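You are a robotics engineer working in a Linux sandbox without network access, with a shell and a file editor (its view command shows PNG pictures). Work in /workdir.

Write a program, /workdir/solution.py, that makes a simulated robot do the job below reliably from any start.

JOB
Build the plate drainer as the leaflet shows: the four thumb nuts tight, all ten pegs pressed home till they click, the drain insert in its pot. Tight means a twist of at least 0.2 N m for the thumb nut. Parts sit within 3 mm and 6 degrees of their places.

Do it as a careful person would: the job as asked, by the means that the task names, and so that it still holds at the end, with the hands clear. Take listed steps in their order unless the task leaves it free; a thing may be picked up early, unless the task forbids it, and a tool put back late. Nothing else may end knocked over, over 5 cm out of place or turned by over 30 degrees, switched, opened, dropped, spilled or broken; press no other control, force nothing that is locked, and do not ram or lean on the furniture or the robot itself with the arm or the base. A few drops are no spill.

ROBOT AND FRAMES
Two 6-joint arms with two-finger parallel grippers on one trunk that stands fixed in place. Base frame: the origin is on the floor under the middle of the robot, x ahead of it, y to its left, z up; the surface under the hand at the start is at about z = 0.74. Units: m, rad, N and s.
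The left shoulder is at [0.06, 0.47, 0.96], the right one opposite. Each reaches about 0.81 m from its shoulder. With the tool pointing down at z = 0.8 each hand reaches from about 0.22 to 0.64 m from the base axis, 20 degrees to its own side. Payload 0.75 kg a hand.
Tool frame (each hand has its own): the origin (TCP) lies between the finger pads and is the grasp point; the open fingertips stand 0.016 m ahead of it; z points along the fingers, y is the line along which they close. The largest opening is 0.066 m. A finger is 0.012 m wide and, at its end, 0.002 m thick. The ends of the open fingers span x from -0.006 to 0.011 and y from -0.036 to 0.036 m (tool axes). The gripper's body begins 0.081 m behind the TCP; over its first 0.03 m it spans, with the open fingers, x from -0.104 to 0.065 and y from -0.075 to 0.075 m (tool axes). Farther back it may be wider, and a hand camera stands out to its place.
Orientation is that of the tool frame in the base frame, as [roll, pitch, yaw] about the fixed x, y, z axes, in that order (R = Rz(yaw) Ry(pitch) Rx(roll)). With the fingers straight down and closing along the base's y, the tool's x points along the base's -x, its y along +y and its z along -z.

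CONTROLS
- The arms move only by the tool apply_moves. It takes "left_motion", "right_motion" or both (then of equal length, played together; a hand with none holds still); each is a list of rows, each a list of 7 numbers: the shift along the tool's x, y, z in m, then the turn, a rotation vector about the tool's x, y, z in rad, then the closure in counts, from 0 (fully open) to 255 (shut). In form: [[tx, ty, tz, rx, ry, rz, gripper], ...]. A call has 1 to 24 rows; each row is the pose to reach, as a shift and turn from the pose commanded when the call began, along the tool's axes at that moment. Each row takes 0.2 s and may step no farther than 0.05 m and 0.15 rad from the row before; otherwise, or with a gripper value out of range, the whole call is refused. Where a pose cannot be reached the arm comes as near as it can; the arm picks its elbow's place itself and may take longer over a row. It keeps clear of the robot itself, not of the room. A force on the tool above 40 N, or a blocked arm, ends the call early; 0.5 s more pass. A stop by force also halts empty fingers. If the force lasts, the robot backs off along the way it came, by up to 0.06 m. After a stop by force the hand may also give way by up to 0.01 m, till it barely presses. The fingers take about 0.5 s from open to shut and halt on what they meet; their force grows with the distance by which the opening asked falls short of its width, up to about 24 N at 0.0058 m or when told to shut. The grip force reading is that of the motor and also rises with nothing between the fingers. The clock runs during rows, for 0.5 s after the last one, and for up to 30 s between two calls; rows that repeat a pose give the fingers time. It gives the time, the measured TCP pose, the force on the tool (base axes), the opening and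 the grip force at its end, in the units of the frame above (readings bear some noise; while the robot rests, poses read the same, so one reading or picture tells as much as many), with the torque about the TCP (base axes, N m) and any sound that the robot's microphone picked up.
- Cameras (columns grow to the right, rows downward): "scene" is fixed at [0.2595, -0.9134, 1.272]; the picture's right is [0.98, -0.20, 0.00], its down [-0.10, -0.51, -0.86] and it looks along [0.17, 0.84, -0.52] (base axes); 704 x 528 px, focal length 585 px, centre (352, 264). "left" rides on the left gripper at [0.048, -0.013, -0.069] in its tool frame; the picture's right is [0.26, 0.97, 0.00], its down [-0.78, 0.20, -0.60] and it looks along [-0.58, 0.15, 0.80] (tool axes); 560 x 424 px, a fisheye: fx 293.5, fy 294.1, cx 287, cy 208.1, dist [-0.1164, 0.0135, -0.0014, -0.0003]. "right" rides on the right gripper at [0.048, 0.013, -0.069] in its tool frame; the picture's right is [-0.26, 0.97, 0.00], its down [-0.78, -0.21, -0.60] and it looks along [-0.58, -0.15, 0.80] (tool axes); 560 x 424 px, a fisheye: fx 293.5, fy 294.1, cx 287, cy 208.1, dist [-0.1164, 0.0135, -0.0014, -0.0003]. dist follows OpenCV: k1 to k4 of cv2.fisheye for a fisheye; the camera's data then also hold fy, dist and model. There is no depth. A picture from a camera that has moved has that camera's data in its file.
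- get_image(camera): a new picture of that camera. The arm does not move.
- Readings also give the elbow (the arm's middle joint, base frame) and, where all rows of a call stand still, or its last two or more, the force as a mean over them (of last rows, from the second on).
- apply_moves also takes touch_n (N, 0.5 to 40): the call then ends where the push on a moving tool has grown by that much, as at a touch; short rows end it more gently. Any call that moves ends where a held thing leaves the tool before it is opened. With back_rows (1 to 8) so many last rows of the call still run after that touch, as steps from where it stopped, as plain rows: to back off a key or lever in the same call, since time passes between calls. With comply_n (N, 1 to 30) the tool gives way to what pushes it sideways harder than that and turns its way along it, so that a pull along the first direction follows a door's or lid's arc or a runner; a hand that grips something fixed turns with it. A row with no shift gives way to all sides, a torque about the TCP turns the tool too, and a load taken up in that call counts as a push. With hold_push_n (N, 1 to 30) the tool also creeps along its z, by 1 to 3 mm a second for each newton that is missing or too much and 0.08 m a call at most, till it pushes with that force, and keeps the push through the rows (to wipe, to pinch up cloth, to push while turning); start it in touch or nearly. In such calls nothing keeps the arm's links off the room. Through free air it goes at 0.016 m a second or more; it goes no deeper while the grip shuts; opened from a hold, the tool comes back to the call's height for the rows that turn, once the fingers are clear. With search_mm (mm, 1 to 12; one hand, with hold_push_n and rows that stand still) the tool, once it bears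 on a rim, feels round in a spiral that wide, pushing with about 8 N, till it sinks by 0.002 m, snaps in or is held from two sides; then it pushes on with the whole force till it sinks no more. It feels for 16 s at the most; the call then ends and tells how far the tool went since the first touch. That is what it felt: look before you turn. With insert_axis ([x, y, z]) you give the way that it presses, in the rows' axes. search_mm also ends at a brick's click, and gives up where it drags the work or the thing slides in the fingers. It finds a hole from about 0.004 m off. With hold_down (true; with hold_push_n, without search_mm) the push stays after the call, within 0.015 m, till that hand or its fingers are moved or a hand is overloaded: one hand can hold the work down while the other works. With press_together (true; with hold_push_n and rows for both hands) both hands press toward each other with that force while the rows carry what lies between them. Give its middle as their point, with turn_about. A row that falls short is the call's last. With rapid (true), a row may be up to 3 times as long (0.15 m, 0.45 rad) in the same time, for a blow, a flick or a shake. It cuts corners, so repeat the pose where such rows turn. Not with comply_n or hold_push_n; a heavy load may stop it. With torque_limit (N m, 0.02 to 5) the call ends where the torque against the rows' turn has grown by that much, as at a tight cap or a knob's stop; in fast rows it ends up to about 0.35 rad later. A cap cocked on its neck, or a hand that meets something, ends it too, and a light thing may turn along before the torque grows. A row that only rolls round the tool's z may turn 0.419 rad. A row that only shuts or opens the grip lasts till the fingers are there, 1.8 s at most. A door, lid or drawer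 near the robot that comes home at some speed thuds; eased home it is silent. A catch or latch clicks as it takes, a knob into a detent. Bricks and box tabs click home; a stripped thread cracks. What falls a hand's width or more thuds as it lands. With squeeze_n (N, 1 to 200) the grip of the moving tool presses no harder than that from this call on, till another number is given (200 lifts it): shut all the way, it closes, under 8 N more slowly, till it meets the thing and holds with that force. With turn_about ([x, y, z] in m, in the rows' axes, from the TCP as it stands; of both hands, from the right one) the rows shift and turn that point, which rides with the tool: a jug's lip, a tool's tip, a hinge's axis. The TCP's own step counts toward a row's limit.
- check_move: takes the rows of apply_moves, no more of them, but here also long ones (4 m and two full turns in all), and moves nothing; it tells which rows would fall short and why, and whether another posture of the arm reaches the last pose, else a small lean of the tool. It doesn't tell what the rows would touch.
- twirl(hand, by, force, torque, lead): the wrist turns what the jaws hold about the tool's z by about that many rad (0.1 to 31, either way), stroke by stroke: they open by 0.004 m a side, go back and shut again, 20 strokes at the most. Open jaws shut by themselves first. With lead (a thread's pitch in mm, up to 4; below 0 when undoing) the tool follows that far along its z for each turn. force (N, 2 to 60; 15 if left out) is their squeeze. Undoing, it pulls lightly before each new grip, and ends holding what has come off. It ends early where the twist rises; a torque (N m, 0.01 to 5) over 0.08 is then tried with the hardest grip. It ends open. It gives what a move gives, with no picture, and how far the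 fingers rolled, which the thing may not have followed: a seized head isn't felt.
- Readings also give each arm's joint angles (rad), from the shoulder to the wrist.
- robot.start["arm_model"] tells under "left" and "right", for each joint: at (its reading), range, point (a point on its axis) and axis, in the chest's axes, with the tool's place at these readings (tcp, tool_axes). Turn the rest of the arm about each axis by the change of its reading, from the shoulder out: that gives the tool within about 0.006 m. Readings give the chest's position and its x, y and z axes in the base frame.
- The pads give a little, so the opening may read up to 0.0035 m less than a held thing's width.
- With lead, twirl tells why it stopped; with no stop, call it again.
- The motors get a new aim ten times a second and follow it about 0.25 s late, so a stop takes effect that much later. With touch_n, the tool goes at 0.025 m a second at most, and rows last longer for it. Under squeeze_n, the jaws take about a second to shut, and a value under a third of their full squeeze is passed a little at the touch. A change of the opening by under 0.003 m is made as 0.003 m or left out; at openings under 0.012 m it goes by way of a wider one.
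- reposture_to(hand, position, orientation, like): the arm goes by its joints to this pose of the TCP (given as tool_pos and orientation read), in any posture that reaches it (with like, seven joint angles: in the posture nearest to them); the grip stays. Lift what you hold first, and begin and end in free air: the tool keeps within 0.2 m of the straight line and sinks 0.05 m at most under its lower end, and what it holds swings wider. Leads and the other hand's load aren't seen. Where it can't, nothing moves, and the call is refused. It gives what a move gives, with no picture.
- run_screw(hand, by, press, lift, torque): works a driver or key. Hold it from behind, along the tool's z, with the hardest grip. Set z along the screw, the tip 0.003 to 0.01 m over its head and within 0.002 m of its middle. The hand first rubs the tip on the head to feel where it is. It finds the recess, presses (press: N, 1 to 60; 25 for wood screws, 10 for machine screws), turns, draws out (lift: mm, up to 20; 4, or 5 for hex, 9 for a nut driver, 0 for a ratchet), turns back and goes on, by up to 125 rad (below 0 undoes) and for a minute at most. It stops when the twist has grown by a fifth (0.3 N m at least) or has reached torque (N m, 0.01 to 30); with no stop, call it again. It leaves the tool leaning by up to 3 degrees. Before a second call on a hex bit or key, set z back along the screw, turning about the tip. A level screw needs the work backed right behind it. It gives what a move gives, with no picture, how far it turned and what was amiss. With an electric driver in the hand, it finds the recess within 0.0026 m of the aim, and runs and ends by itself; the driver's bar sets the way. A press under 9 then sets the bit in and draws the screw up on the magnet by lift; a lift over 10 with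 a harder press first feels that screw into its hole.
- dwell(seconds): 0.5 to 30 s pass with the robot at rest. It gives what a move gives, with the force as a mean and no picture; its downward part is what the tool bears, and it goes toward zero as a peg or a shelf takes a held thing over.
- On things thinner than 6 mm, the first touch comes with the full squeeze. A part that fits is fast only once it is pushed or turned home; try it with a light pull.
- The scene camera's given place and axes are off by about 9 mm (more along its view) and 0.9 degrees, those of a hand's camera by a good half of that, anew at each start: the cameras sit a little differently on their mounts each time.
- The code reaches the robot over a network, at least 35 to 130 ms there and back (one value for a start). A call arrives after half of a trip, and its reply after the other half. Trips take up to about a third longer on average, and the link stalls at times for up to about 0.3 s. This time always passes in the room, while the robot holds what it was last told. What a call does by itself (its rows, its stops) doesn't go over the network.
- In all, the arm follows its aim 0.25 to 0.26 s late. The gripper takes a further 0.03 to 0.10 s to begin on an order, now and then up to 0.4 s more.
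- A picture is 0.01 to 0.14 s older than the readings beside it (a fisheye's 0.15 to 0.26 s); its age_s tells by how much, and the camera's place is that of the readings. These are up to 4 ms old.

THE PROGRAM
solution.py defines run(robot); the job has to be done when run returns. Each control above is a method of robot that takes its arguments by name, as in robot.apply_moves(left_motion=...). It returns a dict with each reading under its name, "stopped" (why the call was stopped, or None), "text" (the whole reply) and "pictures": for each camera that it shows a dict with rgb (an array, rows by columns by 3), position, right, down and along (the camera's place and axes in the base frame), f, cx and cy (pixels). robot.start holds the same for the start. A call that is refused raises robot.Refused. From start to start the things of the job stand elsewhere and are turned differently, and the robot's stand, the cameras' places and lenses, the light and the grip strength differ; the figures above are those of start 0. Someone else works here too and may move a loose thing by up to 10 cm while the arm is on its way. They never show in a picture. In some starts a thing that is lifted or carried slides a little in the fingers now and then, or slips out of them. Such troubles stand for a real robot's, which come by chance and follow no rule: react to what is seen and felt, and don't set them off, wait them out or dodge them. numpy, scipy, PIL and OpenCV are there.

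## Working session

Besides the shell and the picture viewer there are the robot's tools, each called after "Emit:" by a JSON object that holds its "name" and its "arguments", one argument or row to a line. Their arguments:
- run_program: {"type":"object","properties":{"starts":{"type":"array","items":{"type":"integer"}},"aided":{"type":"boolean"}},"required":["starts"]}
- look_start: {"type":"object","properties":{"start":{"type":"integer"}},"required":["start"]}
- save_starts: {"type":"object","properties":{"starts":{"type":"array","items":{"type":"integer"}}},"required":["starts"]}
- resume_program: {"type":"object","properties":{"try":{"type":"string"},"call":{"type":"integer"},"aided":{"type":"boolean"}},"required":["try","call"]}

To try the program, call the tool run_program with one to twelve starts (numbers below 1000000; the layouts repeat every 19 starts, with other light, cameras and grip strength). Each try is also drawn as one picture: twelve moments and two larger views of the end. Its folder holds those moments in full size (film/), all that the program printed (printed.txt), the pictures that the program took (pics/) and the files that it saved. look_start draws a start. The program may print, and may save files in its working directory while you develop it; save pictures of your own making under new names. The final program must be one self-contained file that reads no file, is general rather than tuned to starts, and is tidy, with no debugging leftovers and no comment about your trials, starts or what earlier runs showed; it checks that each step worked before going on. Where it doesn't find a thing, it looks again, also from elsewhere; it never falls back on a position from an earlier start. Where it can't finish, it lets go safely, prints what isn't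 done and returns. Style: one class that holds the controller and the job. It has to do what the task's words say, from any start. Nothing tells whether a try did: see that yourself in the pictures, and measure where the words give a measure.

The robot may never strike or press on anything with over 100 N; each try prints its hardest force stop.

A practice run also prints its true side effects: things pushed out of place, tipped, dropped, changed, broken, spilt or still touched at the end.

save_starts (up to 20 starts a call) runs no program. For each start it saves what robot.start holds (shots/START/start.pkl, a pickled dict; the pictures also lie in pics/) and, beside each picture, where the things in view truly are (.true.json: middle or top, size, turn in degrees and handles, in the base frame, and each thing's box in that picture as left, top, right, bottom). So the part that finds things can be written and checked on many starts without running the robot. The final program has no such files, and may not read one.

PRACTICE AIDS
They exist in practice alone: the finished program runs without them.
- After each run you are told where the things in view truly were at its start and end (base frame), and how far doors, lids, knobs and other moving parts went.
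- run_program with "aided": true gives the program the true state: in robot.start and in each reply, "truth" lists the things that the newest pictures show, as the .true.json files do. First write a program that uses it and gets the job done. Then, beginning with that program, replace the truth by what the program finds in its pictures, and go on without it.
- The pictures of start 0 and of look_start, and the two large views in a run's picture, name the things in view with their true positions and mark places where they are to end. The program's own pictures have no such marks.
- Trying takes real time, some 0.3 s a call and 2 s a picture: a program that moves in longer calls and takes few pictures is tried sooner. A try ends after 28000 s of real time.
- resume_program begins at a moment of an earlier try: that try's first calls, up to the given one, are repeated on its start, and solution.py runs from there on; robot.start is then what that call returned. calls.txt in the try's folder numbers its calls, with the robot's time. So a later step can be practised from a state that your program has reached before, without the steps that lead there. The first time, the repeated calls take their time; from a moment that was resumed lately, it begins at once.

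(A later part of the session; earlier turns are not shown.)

```bash
cd /workdir && cat src/g_fit.py
```

```text
    # ------------------------------------------------------------ starting parts on their seats

    def aim(self, seat, view):
        """A seat's pose as a view has it, from the thing that receives the new part."""
        base = self.sight_base(view)
        goal = (self.base.pose if base is None else base) @ seat.pose
        hosts = self.of_kind({"peg": "rail", "insert": "pot", "nut": base is None and "rail"}.get(seat.kind))
        host = min((thing for thing in hosts if thing.seat), default=None,
                   key=lambda thing: size(thing.seat.pose[:3, 3] - seat.pose[:3, 3]))
        cover_up(view, [thing for thing in self.things if thing is not host and thing.kind in HOLDS])
        if host:
            guess = goal @ inverse(seat.pose) @ host.seat.pose
            best = max((fit(SHAPES[host.kind], raised(guess, height), [view], [0.002] * 3 + [0.008] * 3, (8, 4, 4),
                            carry(goal, [0, 0, -0.03])) for height in (0, 0.002, -0.002)), key=lambda some: some.score)
            if best.score > 0.45 and best.count > 40:
                base = best.pose @ inverse(host.seat.pose)
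                goal = base @ seat.pose
                if host.kind == "rail":
                    self.shift_base(base)
        return None if base is None else goal

    def tool_for(self, arm, goal, near):
        """The tool pose, nearest to a given one, that puts the held part at a goal."""
        kind, part = arm.held.kind, near @ arm.in_hand
        if kind == "nut":
            axes = rot(np.cross(near[:3, 2], -UP)) @ near[:3, :3]
            return frame(goal[:3, 3] - axes @ arm.in_hand[:3, 3], axes)
        if kind in ROUND:
            axes = Rotation.align_vectors([goal[:3, 2]], [part[:3, 2]])[0].as_matrix() @ part[:3, :3]
            return frame(goal[:3, 3], axes) @ inverse(arm.in_hand)
        return goal @ spin(z=np.pi * (goal[:3, 0] @ part[:3, 0] < 0)) @ inverse(arm.in_hand)

    def aside(self, seat):
        """The shift toward the base's middle from which a bar does not hide its studs."""
        across = seat.pose[:3, 1] * np.sign(seat.pose[:3, 1] @ seat.pose[:3, 3])
        return frame(-0.035 * (seat.kind not in ROUND) * self.base.pose[:3, :3] @ across)

    def line_up(self, arm, seat, tool, touched):
        """Brings the held part over its seat. Gives the tool pose that would seat it, as seen from there.

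        A picture leaves some doubt along the line of sight; where the part has touched, that is settled.
        """
        height, blind = seat.depth + (0.007 if seat.kind == "peg" else 0.011), 0
        for _ in range(5):
            hover = self.aside(seat) @ raised(tool, height + 0.012 * blind)
            miss = gap(arm.pose, hover)
            if size(miss[:2]) > 0.005 or abs(miss[2]) > 0.004 or size(miss[3:]) > 0.035:
                self.move(arm, [raised(arm.pose, max(miss[2], 0)), hover], step=0.008)
            view = self.look(arm)
            seen = self.sight_held(arm, view, seat.kind == "peg") or (blind > 1 and seat.kind != "peg")
            goal = self.aim(seat, view) if seen else None
            if goal is None:
                blind += 1
                if blind > 2:
                    break
                continue
            if touched is not None:
                line = carry(goal @ sole(seat.kind), UP * seat.depth) - view.camera[:3, 3]
                error = (touched @ arm.in_hand)[2, 3] - goal[2, 3] - seat.depth
                goal = frame(line / line[2] * np.clip(error, -0.003, 0.003)) @ goal
            tool, earlier = self.tool_for(arm, goal, tool), tool
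            miss = gap(earlier, tool)
            if backward(inverse(arm.root) @ tool)[1][0] > 0.597:
                break
            if size(miss[:2]) < 0.005 and size(miss[3:]) < 0.05:
                if blind or seat.kind not in ROUND:
                    self.move(arm, [raised(tool, seat.depth + 0.008)])
                return tool
        return None

    def trim(self, arm, tool, point, with_roll):
        """Sets waist and wrist so that a bow takes a point of the hand to where a tool pose has it."""
        joints, axes = [0, 1, 4] + [5] * with_roll, [0, 1, 2] + [5] * with_roll
        for _ in range(5):
            slopes = (leverage(arm.joints, point) * np.c_[[1, 1, 1, 0, 0, 0.1]])[np.ix_(axes, joints)]
            miss = (gap(arm.pose @ point, tool @ point) * [1, 1, 1, 0, 0, 0.1])[axes]
            turn = np.zeros(6)
            turn[joints] = np.linalg.solve(slopes.T @ slopes + 1e-4 * np.eye(len(joints)), slopes.T @ miss)
            turn[joints] *= np.abs(turn[joints]) * size(slopes.T) > 0.0006
            turn[1] = 0
            if not turn.any() or not self.jog(arm, turn):
                break
            self.learn(arm, 0.25)

    def enter(self, arm, seat, tool, out, across):
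        """Tries the held part on its seat, a little off its aim. Tells whether it found its way in."""
        line = tool[:3, 3] - arm.root[:3, 3] if seat.kind in ROUND else -tool[:3, 0]
        outward = unit(line * [1, 1, 0])
        mouth = frame(out * outward + across * np.cross(UP, outward)) @ raised(tool, seat.depth)
        self.trim(arm, mouth, arm.in_hand @ sole(seat.kind), seat.kind not in ROUND)
        self.bow(arm, 0.005 - self.inside(arm, seat, tool), 2)
        for count in range(5 * (seat.kind == "peg")):
            before = self.inside(arm, seat, tool)
            self.bow(arm, 0.008 + 0.0012 * count, 4 + count)
            if not min(before + 0.0005, 0.003) < self.inside(arm, seat, tool) < 0.0072:
                break
        return self.inside(arm, seat, tool) > {"nut": 0.0006, "peg": 0.0055}.get(seat.kind, 0.0025)

    @staticmethod
    def inside(arm, seat, tool):
        """How far the held part is below the mouth of its seat."""
        return (tool @ arm.in_hand)[2, 3] + seat.depth - arm.held.pose[2, 3]

    def wiggle(self, arm):
        """Circles the held part in a small spiral, by the wrist alone."""
        angles = np.arange(1, 13) * 2 * np.pi / 5.6
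        radii = np.linspace(0.001, 0.003, 12) / size(arm.in_hand[:3, 3] + UP * HAND)
        centre = arm.command
        self.send([(arm, [centre @ shift(z=-HAND) @ spin(r * np.cos(a), r * np.sin(a)) @ shift(z=HAND)
                          for r, a in zip(radii, angles)] + [centre])])

    def sink(self, arm, tool):
        """Slides a part that has found its way in down to a tool pose. Tells whether it got there."""
        for _ in range(3 + int((arm.pose[2, 3] - tool[2, 3]) / 0.012)):
            height = max(tool[2, 3] - 0.002, arm.pose[2, 3] - 0.014)
            self.move(arm, [frame((*arm.pose[:2, 3], height), tool[:3, :3])], step=0.005)
            if arm.pose[2, 3] > height + 0.0045:
                self.wiggle(arm)
            if arm.pose[2, 3] < tool[2, 3] + 0.0025:
                return True
        return False

    def lodge(self, arm, seat, tool):
        """Gets a part that has found its way in so far that it can be let go. Tells whether it was."""
        thing, goal = arm.held, self.base.pose @ seat.pose
        if seat.kind == "nut":
            start = arm.joints[5]
            self.roll(arm, ROLL_LIMIT - start, lead=THREAD, torque_limit=0.14)
            if self.inside(arm, seat, tool) > 0.0048:
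                self.roll(arm, start - arm.joints[5], lead=THREAD)
                return False
            arm.held, thing.pose = None, raised(goal, 0.005)
            return True
        if seat.kind == "peg":
            depth = (tool @ arm.in_hand)[2, 3] + seat.depth
            sunk = self.clicked() or (self.sight_held(arm, self.look(arm)) and thing.pose[2, 3] < depth - 0.0045)
        else:
            sunk = self.sink(arm, tool)
        if sunk:
            thing.pose = raised(goal, thing.pose[2, 3] - goal[2, 3])
            self.let_go(arm, arm.hold.width + 0.012)
        return sunk

    def start(self, arm, seat):
        """Brings the held part to its seat and starts it there. Tells whether it did."""
        goal = self.base.pose @ seat.pose
        tools = goal @ TURNINGS[seat.kind] @ inverse(arm.in_hand)
        cost, index = cheapest(arm, shift(z=0.003) @ tools, arm.hold.width + 0.002, self.land(arm.held))
        if cost == np.inf or (seat.kind == "peg" and hand_tilt(arm.in_hand) < -0.75):
            return False
        tool, touched, self.heard = self.tool_for(arm, goal, tools[index]), None, ""
        self.travel(arm, self.aside(seat) @ raised(tool, seat.depth + 0.024))
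        for offset in PECKS if seat.kind in ROUND else BAR_PECKS:
            tool = self.line_up(arm, seat, tool, touched)
            if tool is None:
                break
            if self.enter(arm, seat, tool, *offset) and self.lodge(arm, seat, tool):
                return True
            depth = self.inside(arm, seat, tool)
            touched = arm.pose if depth < 0.0025 and seat.kind in ROUND else None
            if depth > 0.004:
                self.move(arm, [raised(arm.pose, depth + 0.008)], step=0.006)
            else:
                self.bow(arm, -depth - 0.008)
        arm.setbacks.append(tools[index])
        return False

    def fit_in(self, arm, seat, ends):
        """Starts the held part on its seat, or else puts it down and makes sure of the base."""
        tilts = [grip.tilt for grip in ends[arm.name] if grip.seats and seat.kind == "peg"]
        for tilt in tilts[:1] * 3:
            if self.start(arm, seat):
                return
            self.swivel(arm, tilt)
        if not self.start(arm, seat):
            self.set_aside(arm, ends)
            self.find_base()
            self.bring_base()

    def fetch(self, seat, stuck):
        """Takes the handiest loose part of its kind to a seat, or else to a place where it is handier.

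        Parts that have fallen over or onto the base come first, if the hand can get at them.
        """
        kind, land = seat.kind, self.land()
        loose = [thing for thing in self.of_kind(kind) if not thing.seat]
        if not loose:
            return self.search(kind, self.base.pose[:3, 3])
        fallen = [thing for thing in loose if (outside_base(self.base.pose, thing.pose[:3, 3]) < 0
                                               or (kind == "peg" and lean(thing.pose) > 0.5)) and self.takes(thing)]
        loose = sorted(stuck or fallen or loose, key=lambda thing: size(thing.pose[:2, 3] - self.base.pose[:2, 3]))
        ends = endings(self.arms, kind, self.base.pose @ seat.pose, land)
        options = [(way, thing) for thing in loose
                   for way in ways(self.arms, kind, thing.pose, land, lambda arm: ends[arm.name])[:1]]
        if not options:
            loose.sort(key=lambda thing: lean(thing.pose))
            return any(self.restage(thing, ends) for thing in loose) or self.make_room(loose[0])
        way, thing = min(options, key=lambda option: option[0].cost)
        return self.pick(thing, way) and self.fit_in(way.arm, seat, ends)

    # ------------------------------------------------------------ making parts fast

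    def standing(self, arm, thing, seat):
        """Looks how high over its seat a part stands, from farther off too if need be."""
        tilt = {"nut": 0.005, "peg": 0.05}.get(seat.kind, 0.02)
        for _ in range(2):
            view = self.look(arm)
            goal = self.aim(seat, view)
            if goal is not None:
                cover_up(view, [other for other in self.things if other is not thing and other.kind in HOLDS])
                guesses = [raised(goal, height) for height in np.arange(0, seat.depth, 0.004)]
                best = best_fit(SHAPES[seat.kind], guesses, [view], [0.001, 0.001, 0.002, tilt, tilt, 0.01],
                                (14, 8, 4), (goal @ sole(seat.kind))[:3, 3] + UP * seat.depth)
                if best.score > 0.38 and size(best.pose[:2, 3] - goal[:2, 3]) < 0.0045:
                    thing.pose = best.pose
                    return best.pose[2, 3] - goal[2, 3]
            self.move(arm, [raised(arm.pose, 0.03)])
        raise InterruptedError(thing)

    def hand_over(self, thing, opening):
        """The arm that is over a part, or is brought there."""
        place = thing.pose[:3, 3]
        arm = min(self.arms, key=lambda arm: size(arm.pose[:2, 3] - place[:2]))
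        if size(arm.pose[:2, 3] - place[:2]) > 0.04:
            arm = min(self.arms, key=lambda arm: size(arm.root[:2, 3] - place[:2]))
            arm.opening = opening
            top = carry(thing.pose, SKINS[thing.kind])[:, 2].max()
            self.travel(arm, frame((*place[:2], top + 0.04), pointing(heading(place - arm.root[:3, 3]))))
        return arm

    def roll(self, arm, angle, step=0.41, lead=0.0, **options):
        """Turns the hand about its axis, along a thread of the given lead, and lets it come to rest."""
        count = int(abs(angle) / step) + 1
        shares = np.r_[1:count + 1, count, count] / count
        return self.play([(arm, np.outer(shares * angle, [0, 0, lead / (2 * np.pi), 0, 0, 1]))], **options)

    def stroke(self, arm, step):
        """Turns the nut in the fingers as far as the wrist goes. Tells whether it became tight."""
        for _ in range(10):
            room = ROLL_LIMIT - arm.joints[5]
            if room < 0.1 or arm.width < 0.021:
                break
            free = self.roll(arm, min(room, 20 * step), step, THREAD, torque_limit=0.14)
            if (not free or arm.twist > 0.16) and self.tighten(arm):
                return True
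        if arm.width < 0.021:
            self.let_go(arm, 0.046)
        return False

    def tighten(self, arm):
        """Turns on in small steps while the nut resists, bearing down so that the base stays put."""
        twists = []
        while len(twists) < 14 and arm.joints[5] < ROLL_LIMIT + 0.05 and arm.width > 0.021:
            self.move(arm, [arm.pose @ spin(z=0.085)], push=5)
            twists.append(arm.twist)
            if len(twists) > 1 and max(twists[-2:]) < 0.12:
                break
            if sum(twist > 0.3 for twist in twists) > 1 or sum(twist > 0.26 for twist in twists) > 5:
                return True
        return False

    def screw(self, nut, seat):
        """Runs a nut down its stud, with a fresh look and grip for each stroke, till it is tight.

        The strokes make the base creep, so it is drawn back by the nut in between.
        """
        arm = self.hand_over(nut, 0.046)
        for _ in range(18):
            self.grip(arm, 0.046)
            self.fall_in_step(arm)
            self.move(arm, [raised(arm.pose, 0.005)])
            self.roll(arm, -ROLL_LIMIT - arm.joints[5])
            left = self.standing(arm, nut, seat)
            axes = rot(np.cross(arm.pose[:3, 2], -UP)) @ arm.pose[:3, :3]
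            tool = frame(nut.pose[:3, 3] + UP * max(0.0085, 0.012 - left), axes) @ shift(-0.002, -0.0012)
            if not (self.settle(arm, tool, 0.0018) and self.grip(arm, 0) and arm.width < 0.0275):
                continue
            if self.stroke(arm, 0.41 if left > 0.002 else 0.15):
                self.let_go(arm, 0.04)
                return self.standing(arm, nut, seat) < 0.003
            creep = (self.place @ seat.pose)[:2, 3] - nut.pose[:2, 3]
            if left < 0.004 and size(creep) > 0.007 and arm.width > 0.021:
                before = arm.pose[:2, 3]
                self.move(arm, [shift(*unit(creep) * 0.008) @ arm.pose], step=0.004)
                self.shift_base(shift(*arm.pose[:2, 3] - before) @ self.base.pose)
        self.let_go(arm, 0.04)
        return False

    def pressing(self, peg):
        """The arm and the tool pose with which shut fingertips touch the top of a peg's cap."""
        dome, land, options = carry(peg.pose, [0, 0, 0.0365]), self.land(peg), []
        for arm in self.arms:
            outward = heading(dome - arm.root[:3, 3])
            turns_and_tilts = np.array(list(product((0, 0.5, -0.5, 1.5, -1.5), (0, 0.1, 0.2, 0.3))))
            tools = np.array([frame(dome, pointing(outward + turn, tilt, outward)) @ shift(-0.004, 0, -0.0218)
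                              for turn, tilt in turns_and_tilts])
            cost, index = cheapest(arm, tools, 0.004, land, np.abs(turns_and_tilts) @ (0.2, 4))
            options.append((cost + 2 * (size(arm.pose[:2, 3] - dome[:2]) > 0.06), arm, tools[index]))
        return min(options, key=lambda option: option[0])[1:]

    def press(self, peg, seat):
        """Pushes a peg down by its cap, ever harder, till it clicks or bears the whole force at its full depth.

        A peg that leans may jam, so the harder pushes also draw its cap over the hole.
        """
        for _ in range(3):
            arm, tool = self.pressing(peg)
            arm.opening = 0.036
            self.travel(arm, raised(tool, 0.022))
            left = self.standing(arm, peg, seat)
            if self.clicked():
                break
            tool, straight = (frame(carry(pose, [0, 0, 0.0365]), tool[:3, :3]) @ shift(-0.004, 0, -0.0218)
                              for pose in (peg.pose, self.base.pose @ seat.pose))
            home = tool[2, 3] - left
            self.grip(arm, 0)
            self.settle(arm, raised(tool, 0.005), (0.0012, 0.0012, 0.02))
            depths = []
            for push in (3, 9, 14, 19, 24, 28, 32):
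                height = min(arm.pose[2, 3] - 0.002, home + 0.003)
                place = (tool if push < 12 else straight)[:2, 3]
                self.move(arm, [frame((*place, height), tool[:3, :3])], step=0.004, push=push, wait=2)
                depths.append(home - arm.pose[2, 3])
                if self.clicked() or depths[-1] > 0.006:
                    break
            self.move(arm, [raised(arm.pose, 0.02)])
            peg.pose = self.base.pose @ seat.pose
            if not self.clicked() and -0.001 < min(depths) and max(depths) < 0.004:
                return True
        return self.clicked()

    def clicked(self):
        return "snap" in self.heard or "click" in self.heard

    def check(self, thing, seat):
        """Sees that a part which only has to lie in its place does so."""
        leeway = {"pot": 0.005, "insert": 0.012}.get(seat.kind, 0.003)
        return self.standing(self.hand_over(thing, 0.05), thing, seat) < leeway

    def install(self, seat):
        """Fills one seat."""
        make_fast = {"nut": self.screw, "peg": self.press}.get(seat.kind, self.check)
        failures = 0
        for _ in range(14):
            goal = self.base.pose @ seat.pose
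            started = [thing for thing in self.of_kind(seat.kind)
                       if size(thing.pose[:2, 3] - goal[:2, 3]) < 0.006 and lean(thing.pose) < 0.15]
            if not started or (failures == 2 and seat.kind != "nut"):
                self.persist(self.fetch, seat, started)
                failures = 0
                continue
            fast = self.persist(make_fast, started[0], seat)
            if fast:
                started[0].pose, started[0].seat = self.base.pose @ seat.pose, seat
                return
            failures += fast is not None
        raise LookupError(f"the {seat.name} could not be fitted")

    def prepare(self):
        """Surveys the table, from other angles too if need be, and takes stock of it."""
        views = []
        for swerve in (0, -20):
            views += self.survey(swerve)
            self.calibrate(views)
            if self.base:
                self.read(self.robot.dwell(seconds=0.5))
                self.take_stock(views)
                return self.complete_stock(views)
        raise LookupError("the drainer's base was not found")

    def retire(self, arm):
        """Puts down what a hand still holds, and takes it clear of the work."""
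        troubles = (InterruptedError, self.robot.Refused)
        with suppress(*troubles):
            if arm.held:
                self.set_aside(arm, {other.name: [] for other in self.arms})
        with suppress(*troubles):
            self.park(arm)

    def run(self):
        try:
            self.prepare()
            while self.open_seats:
                self.bring_base()
                self.install(self.open_seats[0])
                self.open_seats.pop(0)
        except (LookupError, self.robot.Refused) as trouble:
            print(f"Stopped: {trouble}. Not done:", ", ".join(seat.name for seat in self.open_seats))
        for arm in sorted(self.arms, key=lambda arm: not arm.held):
            self.retire(arm)


def run(robot):
    DrainerJob(robot).run()
```

```bash
cd /workdir && cat src/e_plan.py
```

```text
# ---------------------------------------------------------------- planning

GRID = 0.002
GRID_X, GRID_Y = np.meshgrid(np.arange(0, 1, GRID), np.arange(-0.8, 0.8, GRID), indexing="ij")
FINGERS = np.vstack([skin([part], 0.003 if part.look else 0.009) for part in finger_shape(1e-6)])
BODY = skin([piece(block(0.066, 0.15, 0.026, (-0.007, 0, -0.09))),
             piece(block(0.071, 0.05, 0.041, (-0.0755, 0, -0.1145))),
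             piece(block(0.039, 0.05, 0.021, (0.0455, 0, -0.0815))),
             piece(block(0.078, 0.07, 0.127, (-0.003, 0, -0.1665)))], 0.015)

# Where each kind may be held: width between the pads, roll and height of the grip on the part,
# how far out on the fingers it may lie, tilts of the hand (below zero the camera is low),
# shifts along a bar, and whether the part can be seated from there.
TILTS = (0, 0.26, -0.26, 0.52, -0.52, -0.75)
STEEP = tuple(side * tilt for tilt in (0.66, 0.85, 1.1, 1.35, 1.6, 1.9, 2.2) for side in (1, -1))
BAR_HOLDS = [(0.017, roll, 0.006, (0.010, 0.013), TILTS, (0, 0.02, -0.02), False) for roll in (np.pi / 2, -np.pi / 2)]
HOLDS = {
    "bearer": [(0.026, 0, 0.002, (0.010, 0.013), TILTS, (0, 0.02, -0.02), True)] + BAR_HOLDS,
    "rail": [(0.028, 0, 0.002, (0.009, 0.013), TILTS, (0, 0.025, -0.025), True),
             (0.028, np.pi, 0.002, (0.009, 0.013), TILTS[:5], (0.104,), False)] + BAR_HOLDS,
    "nut": [(0.0256, 0, 0.002, (0.0105, 0.013), (0,), (0,), True),
            (0.0256, 0, 0.002, (0.0105, 0.013), TILTS[1:5] + STEEP, (0,), False),
            (0.0256, 0, 0.001, (0.013, 0.0155), (2.35, -2.35, 2.55, -2.55, np.pi), (0,), False)],
    "peg": [(0.0116, 0, 0.031, (0.003, 0.013), TILTS[:5] + (-0.68,), (0,), True),
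            (0.0116, 0, 0.031, (0.013, 0.0145), (-0.87, -0.97, -1.08), (0,), False),
            *[(0.01, 0, height, (0.0125,), (-1.3, -1.57, -1.85), (0,), False) for height in (0.01, -0.02)]],
    "pot": [(0.056, 0, 0.028, (0.0,), TILTS[:5], (0,), True),
            (0.056, 0, 0.028, (0.0,), (-0.75,), (0,), False),
            (0.056, 0, 0.01, (0.0,), STEEP[2:], (0,), False)],
    "insert": [(0.015, 0, 0.042, (0.008, 0.013), TILTS[:5], (0,), True),
               (0.015, 0, 0.042, (0.008, 0.013), (-0.75, -0.95), (0,), False),
               *[(0.007, 0, height, (0.01,), STEEP[2:], (0,), False) for height in (-0.02, 0.005)]],
}

# Per kind: the lean from which it falls back upright, and the level patch that it needs.
FOOTING = {"bearer": (0.87, 0.14, 0.038), "rail": (0.87, 0.25, 0.04), "nut": (0.9, 0.022, 0.022),
           "peg": (0.0, 0.11, 0.025), "pot": (0.3, 0.07, 0.07), "insert": (0.3, 0.062, 0.062)}


def cells(points):
    return (np.clip((points[..., 0] / GRID + 0.5).astype(int), 0, GRID_X.shape[0] - 1),
            np.clip(((points[..., 1] + 0.8) / GRID + 0.5).astype(int), 0, GRID_X.shape[1] - 1))


def disc(radius):
    return cv2.getStructuringElement(cv2.MORPH_ELLIPSE, (2 * round(radius / GRID) + 1,) * 2)


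def relief(ground, things):
    """The height of everything on the table, as it is and with margins round it."""
    heights = ground.copy()
    for thing in things:
        points = carry(thing.pose, SKINS[thing.kind])
        np.maximum.at(heights, cells(points), points[:, 2])
    heights = cv2.morphologyEx(heights, cv2.MORPH_CLOSE, np.ones((3, 3)))
    return Record(heights=heights, tight=cv2.dilate(heights, disc(0.002)),
                  easy=cv2.dilate(heights, disc(0.006)), wide=cv2.dilate(heights, disc(0.016)))


def lenient(land, give):
    """A relief with next to no margins, whose low ledges count as so much lower."""
    ledges = np.where(land.heights < TABLE + 0.02, np.maximum(land.heights - give, TABLE), land.tight)
    return Record(tight=ledges, easy=land.tight, wide=land.easy - 0.005)


def clearance(heights, poses, points):
    """For each pose, how high its lowest point stays over the relief."""
    world = points @ poses[:, :3, :3].transpose(0, 2, 1) + poses[:, None, :3, 3]
    return (world[..., 2] - heights[cells(world)]).min(1)


def fingers(opening):
    return FINGERS + np.outer(np.sign(FINGERS[:, 1]), (0, opening / 2, 0))


def wrist_strain(stretch, uprightness):
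    """The cost of a long reach and of a leaning hand."""
    cost = (np.maximum(stretch - 0.53, 0) / 0.035) ** 2 + 400 * np.maximum(stretch - 0.584, 0) + 3 * (1 - uprightness)
    return np.where((stretch < 0.595) & (stretch > 0.15) & (uprightness > 0.44), cost, np.inf)


def strain(arm, poses):
    """The cost of holding each tool pose: infinite out of reach, and high where something went wrong."""
    joints, stretch = backward(inverse(arm.root) @ poses)
    _, shoulder, elbow, forearm, wrist, roll = (joints - arm.offsets).T
    cost = (wrist_strain(stretch, -poses[:, 2, 2]) + (np.maximum(0.6 - wrist, 0) / 0.25) ** 2
            + 0.5 * forearm ** 2 + 0.03 * roll ** 2)
    for setback in arm.setbacks:
        cost += 4 * (np.abs((poses - setback) * (1, 1, 1, 10)).max((1, 2)) < 0.2)
    return np.where((shoulder < 1.15) & (elbow < 2.9) & (np.abs(forearm) < 2) & (wrist > 0.25)
                    & (wrist < 2.05) & (np.abs(roll) < 2.8), cost, np.inf)


def cheapest(arm, poses, opening, land, extra=0.0):
    """The cost and the index of the best tool pose that is in reach and touches nothing."""
    cost = strain(arm, poses) + extra
    points = fingers(opening)
    best = (np.inf, 0)
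    for index in np.argsort(cost):
        if not cost[index] < best[0]:
            break
        pose = poses[index:index + 1]
        if clearance(land.wide, pose, BODY)[0] > 0.008 and clearance(land.tight, pose, points)[0] > 0:
            best = min(best, (cost[index] + 1.5 * (clearance(land.easy, pose, points)[0] < 0.001), index))
    return best


def grips(kind):
    """The tool poses, in a part's frame, in which the hand may hold it."""
    for width, roll, height, depths, tilts, shifts, seats in HOLDS[kind]:
        for tilt, depth, along, spare in product(tilts, depths, shifts, (0.018, 0.01)):
            tool = (spin(x=roll) @ shift(along, 0, height) @ spin(y=tilt) @ frame(axes=DOWN)
                    @ shift(0 if kind == "nut" and seats else -0.004, 0, -depth))
            yield Record(tool=tool, width=width, opening=min(width + spare, 0.066), seats=seats,
                         tilt=tilt, family=(roll, tilt, height),
                         cost=(depth > depths[0]) * 0.7 + (spare < 0.018) * 0.7 + abs(along) * 25 + (tilt > 0) * 0.3
                         + (kind == "peg") * 8 * max(-tilt - 0.52, 0))


def turnings(kind):
    """The turns about a part's own axis that leave it the same."""
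    return np.array([spin(z=yaw) for yaw in np.arange(0, 6.28, np.pi / 12 if kind in ROUND else np.pi)])


GRIPS = {kind: list(grips(kind)) for kind in HOLDS}
TURNINGS = {kind: turnings(kind) for kind in HOLDS}


def ways(arms, kind, pose, land, choice, cramped=False):
    """For each arm and each family of the chosen grips, the cheapest way to hold a part at a pose.

    The hand may come at a low part leaning sideways, and in a cramped place with one finger
    right at its flank: the pads turn and centre it as they shut.
    """
    slants = (0, 0.14, -0.14, 0.28, -0.28) if kind in ("bearer", "rail", "nut") else (0,)
    slacks = np.array(list(product(slants, (0, 1, -1) if cramped else (0,))))
    leans = np.array([shift(z=0.01) @ spin(x=slant) @ shift(z=-0.01) for slant, _ in slacks])
    turned, best = TURNINGS[kind], {}
    for arm in arms:
        for grip in choice(arm):
            key = (arm.name, grip.family)
            if key in best and best[key].cost <= grip.cost + best[key].strain:
                continue
            leans[:, 1, 3] = 0.01 * np.sin(slacks[:, 0]) + slacks[:, 1] * (
                (grip.opening - grip.width) / 2 + (0.001 if kind == "peg" else -0.001))
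            tools = ((turned @ grip.tool)[:, None] @ leans).reshape(-1, 4, 4)
            cost, index = cheapest(arm, pose @ tools, grip.opening, land, np.tile(np.abs(slacks) @ (8, 1), len(turned)))
            if cost + grip.cost < (best[key].cost if key in best else np.inf):
                best[key] = Record(arm=arm, grip=grip, tool=tools[index], cost=cost + grip.cost,
                                   strain=strain(arm, pose @ tools[index:index + 1])[0],
                                   held=inverse(turned[index // len(slacks)] @ grip.tool))
    return sorted(best.values(), key=lambda way: way.cost)


def endings(arms, kind, goal, land):
    """Per arm, the grips with which a part can be seated at a goal, each with the cost of that added.

    A peg may also be taken steeply by its cap, and then be swivelled into one of those grips.
    """
    found = {arm.name: [] for arm in arms}
    for arm, grip in product(arms, GRIPS[kind]):
        if grip.seats:
            cost = cheapest(arm, goal @ TURNINGS[kind] @ grip.tool, grip.width + 0.008, land)[0]
        else:
            swivels = kind == "peg" and grip.tilt > -1.2
            cost = min((other.cost + 3 for other in found[arm.name] if swivels), default=np.inf)
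        if cost < np.inf:
            found[arm.name].append(Record(**{**vars(grip), "cost": grip.cost + 1.5 * cost}))
    return {name: sorted(some, key=lambda grip: grip.cost) for name, some in found.items()}


def route(arm, goal, land, points):
    """A way to a tool pose, straight in the joints and lifted as far as the relief asks."""
    start, end = backward(inverse(arm.root) @ np.array([arm.pose, goal]))[0]
    trial = forward(np.linspace(start, end, 12))
    rows = sum(max(size(step[:3]) / 0.04, size(step[3:]) / 0.13) for step in map(gap, trial, trial[1:]))
    count = int(rows) + 1
    poses = arm.root @ forward(np.linspace(start, end, 3 * count + 1))
    need = poses[:, 2, 3] + np.maximum(0.018 - clearance(land.wide, poses, points), 0)
    need = maximum_filter1d(need, 5)
    poses[:, 2, 3] = np.minimum(np.maximum.accumulate(need), np.maximum.accumulate(need[::-1])[::-1])
    for pose in poses:
        wrist = pose[:3, 3] - HAND * pose[:3, 2] - arm.root[:3, 3]
        room = np.sqrt(max(0.597 ** 2 - wrist[2] ** 2, 0.01))
        pose[:2, 3] -= wrist[:2] * max(1 - room / size(wrist[:2]), 0)
    return [*poses[::3], goal]


def level_spots(land, allowed, length, width, yaw):
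    """Well spread places where a patch of this size lies level: x, y, height, and how cramped each is."""
    heights = np.where(allowed, land.heights, 9.0).astype(np.float32)[::2, ::2]
    span = int(np.hypot(length, width) / (4 * GRID)) + 1
    patch = disc(length / 4) if length == width else (box_kernel(length, width, yaw, 2 * GRID, span) > 0.5)
    top, bottom = (extreme(heights, patch.astype(np.uint8)) for extreme in (cv2.dilate, cv2.erode))
    level = (top - bottom < 0.0025) & (top < TABLE + 0.045)
    margin = np.minimum(cv2.distanceTransform(level.astype(np.uint8), cv2.DIST_L2, 3) * 2 * GRID, 0.05)
    blocks = margin[:245, :399].reshape(35, 7, 57, 7).transpose(0, 2, 1, 3).reshape(35, 57, 49)
    rows, columns = np.nonzero(blocks.max(-1) > 0)
    inner = blocks.argmax(-1)[rows, columns]
    i, j = 7 * rows + inner // 7, 7 * columns + inner % 7
    return np.c_[GRID_X[2 * i, 2 * j], GRID_Y[2 * i, 2 * j], top[i, j], 3 * (1 - margin[i, j] / 0.05) ** 2]


def rough_strain(arm, spots, tools):
    """For each spot and each tool pose relative to it, the part of the strain that needs no joints."""
    wrists = tools[:, :3, 3] - HAND * tools[:, :3, 2] - arm.root[:3, 3]
    return wrist_strain(size(spots[:, None, :3] + wrists), -tools[:, 2, 2])


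def attitudes(thing):
    """How a part may be put down: its axes when let go and once it has settled, and a cost."""
    axes, axis = thing.pose[:3, :3], thing.pose[:3, 2]
    tilt = np.arccos(np.clip(axis[2], -1, 1))
    righting = unit(np.cross(axis, UP))
    upright = rot(righting * tilt) @ axes
    limit = FOOTING[thing.kind][0]
    found = [(rot(righting * (tilt - left)) @ axes, upright, 5 * left)
             for left in (0, limit / 2, limit) if limit > 0 and left < tilt + 0.01]
    if thing.kind in ("peg", "pot") and tilt > 0.9:
        level = rot(righting * (tilt - np.pi / 2)) @ axes
        return found + [(level, level, 0.0), (axes, level, 1.0)]
    if thing.kind == "nut" and tilt > 2.2:
        found += [(edgewise, edgewise, 0.0) for edgewise in (spin(x=np.pi / 2) @ TURNINGS["nut"][::2])[:, :3, :3]]
    return found + [(axes, axes, 0.0)] * bool(tilt > limit)


def staging(arms, thing, takes, ends, land, allowed):
    """Ways to put a part down elsewhere, the most promising first.

    They are ranked by how well the grips that are to follow could then take it.
    """
    kind, plans = thing.kind, []
    for axes, settled, handicap in attitudes(thing):
        lying = lean(settled) > 0.1
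        length, width = (0.13, 0.06) if lying and kind in ("pot", "insert") else FOOTING[kind][1:]
        axis = settled[:, 2] if lying and kind in ROUND else settled[:, 0]
        follow = {arm.name: [grip for grip in ends[arm.name] if grip.opening > grip.width + 0.012 or kind == "pot"]
                  for arm in arms}
        if lying and kind != "peg":
            follow = {arm.name: [grip for grip in GRIPS[kind] if grip.cost < 0.5 and abs(grip.tilt) < 1.15]
                      for arm in arms}
            handicap += 12
        spots = None
        for yaw in np.arange(0, 6.28, np.pi / 8):
            if spots is None or length > width:
                spots = level_spots(land, allowed, length, width, heading(axis) + yaw)
            released, rested = (resting(kind, (0, 0), rot(UP * yaw) @ some, 0) for some in (axes, settled))
            put = np.array([rough_strain(take.arm, spots, (released @ inverse(take.held))[None])[:, 0] + take.cost
                            for take in takes])
            then = np.full(len(spots), 30.0)
            for arm in arms:
                families = {grip.family: grip for grip in follow[arm.name][::-1]}
                for grip in families.values():
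                    tools = rested @ TURNINGS[kind][::2 if kind in ROUND else 1] @ grip.tool
                    tools = tools[np.abs(tools[:, 2, 1]) < 0.3]
                    if len(tools):
                        then = np.minimum(then, rough_strain(arm, spots, tools).min(1) + grip.cost)
            total = put + then + handicap + spots[:, 3] + 3 * size(spots[:, :2] - thing.pose[:2, 3])
            for index in np.argsort(total, None)[:150]:
                take, spot = np.unravel_index(index, total.shape)
                if total[take, spot] < np.inf:
                    there = shift(*spots[spot, :3])
                    plans.append(Record(rank=total[take, spot], take=takes[take], released=there @ released,
                                        rested=there @ rested, direct=handicap < 12,
                                        cost=total[take, spot] - put[take, spot] - then[spot] + takes[take].cost))
    return sorted(plans, key=lambda plan: plan.rank)
```

```bash
cd /workdir && cat src/a_geo.py src/b_shape.py
```

```text
"""Builds the plate drainer: bearers, rails, thumb nuts, pegs, pot and insert.

Every part has a small model of convex pieces whose outlines are fitted to the
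hand cameras' pictures. The drainer's base doubles as the target on which both
arms are calibrated.
"""
from contextlib import suppress
from itertools import product
from types import SimpleNamespace as Record

import cv2
import numpy as np
from scipy.ndimage import maximum_filter1d
from scipy.optimize import least_squares
from scipy.spatial import ConvexHull
from scipy.spatial.transform import Rotation
from scipy.stats import siegelslopes

TABLE = 0.74
UP = np.array([0.0, 0.0, 1.0])
DOWN = np.diag([-1.0, 1.0, -1.0])
AROUND = np.array([(0, 0), (-1, 0), (1, 0), (0, 1), (0, -1)])


# ---------------------------------------------------------------- geometry

def rot(vector):
    return cv2.Rodrigues(np.asarray(vector, float))[0]


def rotvec(matrix):
    return Rotation.from_matrix(matrix[:3, :3]).as_rotvec()


def frame(position=(0, 0, 0), axes=None):
    pose = np.eye(4)
    pose[:3, 3] = position
    if axes is not None:
        pose[:3, :3] = axes
    return pose


def shift(x=0.0, y=0.0, z=0.0):
    return frame((x, y, z))


def spin(x=0.0, y=0.0, z=0.0):
    return frame(axes=rot((x, y, z)))


def twist(six):
    return frame(six[:3], rot(six[3:6]))


def inverse(pose):
    return frame(-pose[:3, :3].T @ pose[:3, 3], pose[:3, :3].T)


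def carry(pose, points):
    return np.asarray(points) @ pose[:3, :3].T + pose[:3, 3]


def nudged(pose, six):
    """The pose shifted, and turned about its own origin, along the outer axes."""
    return frame(pose[:3, 3] + six[:3], rot(six[3:6]) @ pose[:3, :3])


def gap(start, end):
    """The nudge that takes one pose to another."""
    return np.r_[end[:3, 3] - start[:3, 3], rotvec(end[:3, :3] @ start[:3, :3].T)]


def size(vectors):
    return np.sqrt(np.sum(np.square(vectors), axis=-1))


def unit(vectors):
    return vectors / (size(vectors)[..., None] + 1e-12)


def heading(vector):
    return np.arctan2(vector[1], vector[0])


def wrap(angle, period=2 * np.pi):
    return (angle + period / 2) % period - period / 2


def lean(pose):
    """The angle between a pose's z axis and the vertical, whichever way up."""
    return np.arccos(min(1.0, abs(pose[2, 2])))


def pointing(yaw, tilt=0.0, toward=None):
    """Tool axes: fingers down, camera facing along yaw, tips swung out toward a heading."""
    toward = yaw if toward is None else toward
    return rot(np.array([np.sin(toward), -np.cos(toward), 0]) * tilt) @ rot(UP * yaw) @ DOWN


def squared(rows):
    """The rotation nearest to three given axes."""
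    left, _, right = np.linalg.svd(np.array(rows, float).T)
    return left @ right


# ---------------------------------------------------------------- kinematics

UPPER_ARM, FOREARM, HAND = 0.3059, 0.3, 0.2
CROOK = np.arctan2(0.0595, 0.3)


def turns(axis, angles):
    return Rotation.from_rotvec(np.outer(angles, np.eye(3)[axis])).as_matrix()


def forward(joints):
    """Tool poses about the shoulder, one for each row of joint angles."""
    waist, shoulder, elbow, forearm, wrist, roll = np.atleast_2d(joints).T
    upper = turns(2, waist) @ turns(1, shoulder + CROOK)
    lower = turns(2, waist) @ turns(1, shoulder + elbow)
    poses = np.tile(np.eye(4), (len(waist), 1, 1))
    poses[:, :3, :3] = lower @ turns(2, forearm) @ turns(1, wrist) @ turns(2, roll)
    poses[:, :3, 3] = UPPER_ARM * upper[..., 2] + FOREARM * lower[..., 2] + HAND * poses[:, :3, 2]
    return poses


def leverage(joints, riding):
    """How each joint, column by column, nudges a pose that rides with the tool."""
    poses = forward(joints + np.eye(7, 6, -1) * 1e-5) @ riding
    turned = poses[1:, :3, :3] @ poses[0, :3, :3].T
    return np.r_[(poses[1:, :3, 3] - poses[0, :3, 3]).T, turned[:, [2, 0, 1], [1, 2, 0]].T] / 1e-5


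def backward(poses):
    """Joint angles for tool poses about the shoulder, and how far out each puts the wrist."""
    poses = np.reshape(poses, (-1, 4, 4))
    centre = poses[:, :3, 3] - HAND * poses[:, :3, 2]
    stretch = size(centre)
    bend = np.arccos(np.clip((stretch ** 2 - UPPER_ARM ** 2 - FOREARM ** 2)
                             / (2 * UPPER_ARM * FOREARM), -1, 1))
    upper = (np.arctan2(size(centre[:, :2]), centre[:, 2])
             - np.arctan2(FOREARM * np.sin(bend), UPPER_ARM + FOREARM * np.cos(bend)))
    waist = np.arctan2(centre[:, 1], centre[:, 0])
    rest = (turns(2, waist) @ turns(1, upper + bend)).transpose(0, 2, 1) @ poses[:, :3, :3]
    return np.c_[waist, upper - CROOK, bend + CROOK, np.arctan2(rest[:, 1, 2], rest[:, 0, 2]),
                 np.arccos(np.clip(rest[:, 2, 2], -1, 1)),
                 np.arctan2(rest[:, 2, 1], -rest[:, 2, 0])], stretch


# ---------------------------------------------------------------- shapes

STUDS = [(u, v) for u in (-0.142, 0.066) for v in (0.045, -0.045)]
STUD_HOLES = {"bearer": 0.045, "rail": 0.104}
THREAD = 0.0009
RING = 0.1265
PEG_HOLES = [0.032 * k for k in range(-2, 3)]


def circle(radius, z, x=0.0, y=0.0, count=20):
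    angles = np.arange(count) * 2 * np.pi / count
    radius /= np.sqrt(np.cos(np.pi / count))
    return np.c_[x + radius * np.cos(angles), y + radius * np.sin(angles), np.full(count, z)]


def drum(radius, low, high, x=0.0, y=0.0):
    return np.r_[circle(radius, low, x, y), circle(radius, high, x, y)]


def block(length, width, height, centre=(0, 0, 0)):
    return np.array([[x, y, z] for x in (-length, length) for y in (-width, width)
                     for z in (-height, height)]) / 2 + centre


def piece(points, look=None, weight=1.0, facing=0, solid=True):
    """A convex piece. One with a facing is a flat mark, seen only from that side along z."""
    return Record(points=np.array(points, float), look=look, weight=weight, facing=facing,
                  solid=solid and not facing)


def base_shape():
    """The origin is on the table under the middle; x runs toward the pot's ring."""
    tray = [circle(0.0122, z, x * 0.1553, y * 0.0726, 16)
            for x in (-1, 1) for y in (-1, 1) for z in (0.005, 0.0152)]
    return ([piece(np.vstack(tray), "grey", solid=False),
             piece(circle(0.0322, 0.0168, RING, count=32), "bright", 0.3, 1),
             piece(circle(0.0285, 0.0168, RING, count=32), "hole", 0.3, 1),
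             piece(block(0.328, 0.163, 0.006, (0, 0, 0.003))), piece(drum(0.032, 0, 0.0168, RING))]
            + [piece(drum(0.0027, 0.036, 0.0475, u, v), "bright") for u, v in STUDS]
            + [piece(block(0.33, 0.004, 0.015, (0, side * 0.083, 0.0075))) for side in (-1, 1)]
            + [piece(block(0.004, 0.16, 0.015, (side * 0.1655, 0, 0.0075))) for side in (-1, 1)])


def bar_shape(length, width, height, stud_holes, peg_holes=()):
    return ([piece(block(length, width, height), "wood", 0.5)]
            + [piece(circle(0.0032, side * height / 2, x), "hole", facing=side)
               for x in (-stud_holes, stud_holes) for side in (1, -1)]
            + [piece(circle(0.005, height / 2, x), "hole", facing=1) for x in peg_holes])


def peg_shape():
    dome = [circle(0.0058 * np.cos(a), 0.0365 + 0.006 * np.sin(a), count=12) for a in (0, 0.5, 1, 1.4)]
    return [piece(np.vstack([circle(0.0058, 0.026)] + dome), "green"),
            piece(drum(0.005, -0.0425, 0.026), "any", 0.3)]


def finger_shape(opening):
    """Both fingers in the tool's frame: blade, knuckle and root."""
    blade = np.array([[9.0, 0.65, 16.5], [-0.7, 0.05, 15.1], [19.9, 25.5, -38.5],
                      [-23.9, 6.45, -49.6], [17.2, 7.0, -38.5]])
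    knuckle = drum(10.0, 5.5, 26.5, 18.2, -50.5)[:, [0, 2, 1]]
    root = np.array([[x, y, z] for y in (5.5, 27.0)
                     for x, z in ((25.0, -52.0), (-23.0, -46.0), (-33.0, -66.0), (21.0, -66.0))])
    return [piece((points / 1000 + [0, opening / 2, 0]) * [1, side, 1], look)
            for side in (-1, 1) for points, look in ((blade, "grey"), (knuckle, None), (root, None))]


def skin(parts, spacing):
    """Points all over the surface of the solid pieces."""
    cloud = []
    for part in (part for part in parts if part.solid):
        low, high = part.points.min(0), part.points.max(0)
        counts = np.ceil((high - low) / spacing).astype(int) + 1
        grid = np.stack(np.meshgrid(*map(np.linspace, low, high, counts)), -1).reshape(-1, 3)
        faces = ConvexHull(part.points).equations
        depth = (grid @ faces[:, :3].T + faces[:, 3]).max(1)
        cloud += [grid[(depth < 1e-6) & (depth > -0.9 * spacing)], part.points]
    return np.vstack(cloud)


SHAPES = {
    "base": base_shape(),
    "board": [piece(block(0.31, 0.2, 0.01), "any")],
    "bearer": bar_shape(0.128, 0.026, 0.016, STUD_HOLES["bearer"]),
    "rail": bar_shape(0.240, 0.028, 0.018, STUD_HOLES["rail"], PEG_HOLES),
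    "nut": [piece(drum(0.013, -0.003, 0.007), "green"), piece(drum(0.0075, -0.007, -0.003), "green", 0.3),
            piece(circle(0.0031, 0.007), "hole", facing=1), piece(circle(0.0031, -0.007), "hole", 0.3, -1)],
    "peg": peg_shape(),
    "pot": [piece(np.r_[circle(0.0275, -0.04), circle(0.028, 0.04)], "green"),
            piece(circle(0.0249, 0.04), "hole", facing=1)],
    "insert": [piece(drum(0.0244, -0.05, -0.047), "white"), piece(drum(0.0035, -0.04, 0.033), "white", 0.5),
               piece(drum(0.0076, 0.036, 0.049), "white"), piece(circle(0.0178, -0.047), "dots", facing=1)],
}
SKINS = {kind: skin(parts, 0.002) for kind, parts in SHAPES.items()}
ROUND = ("nut", "peg", "pot", "insert")
FOOT = piece(circle(0.005, -0.0425), "pale", 2.0, solid=False)


def underside(kind, pose):
    """The height of a part's lowest point."""
    return min(carry(pose, part.points)[:, 2].min() for part in SHAPES[kind])


def sole(kind):
    """From a part's origin down to the middle of its underside."""
    return shift(z=underside(kind, np.eye(4)))


def resting(kind, position, axes, level):
    """The pose, so turned and over that place, in which a part just touches a level."""
    pose = frame((position[0], position[1], 0), axes)
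    return shift(z=level - underside(kind, pose)) @ pose
```

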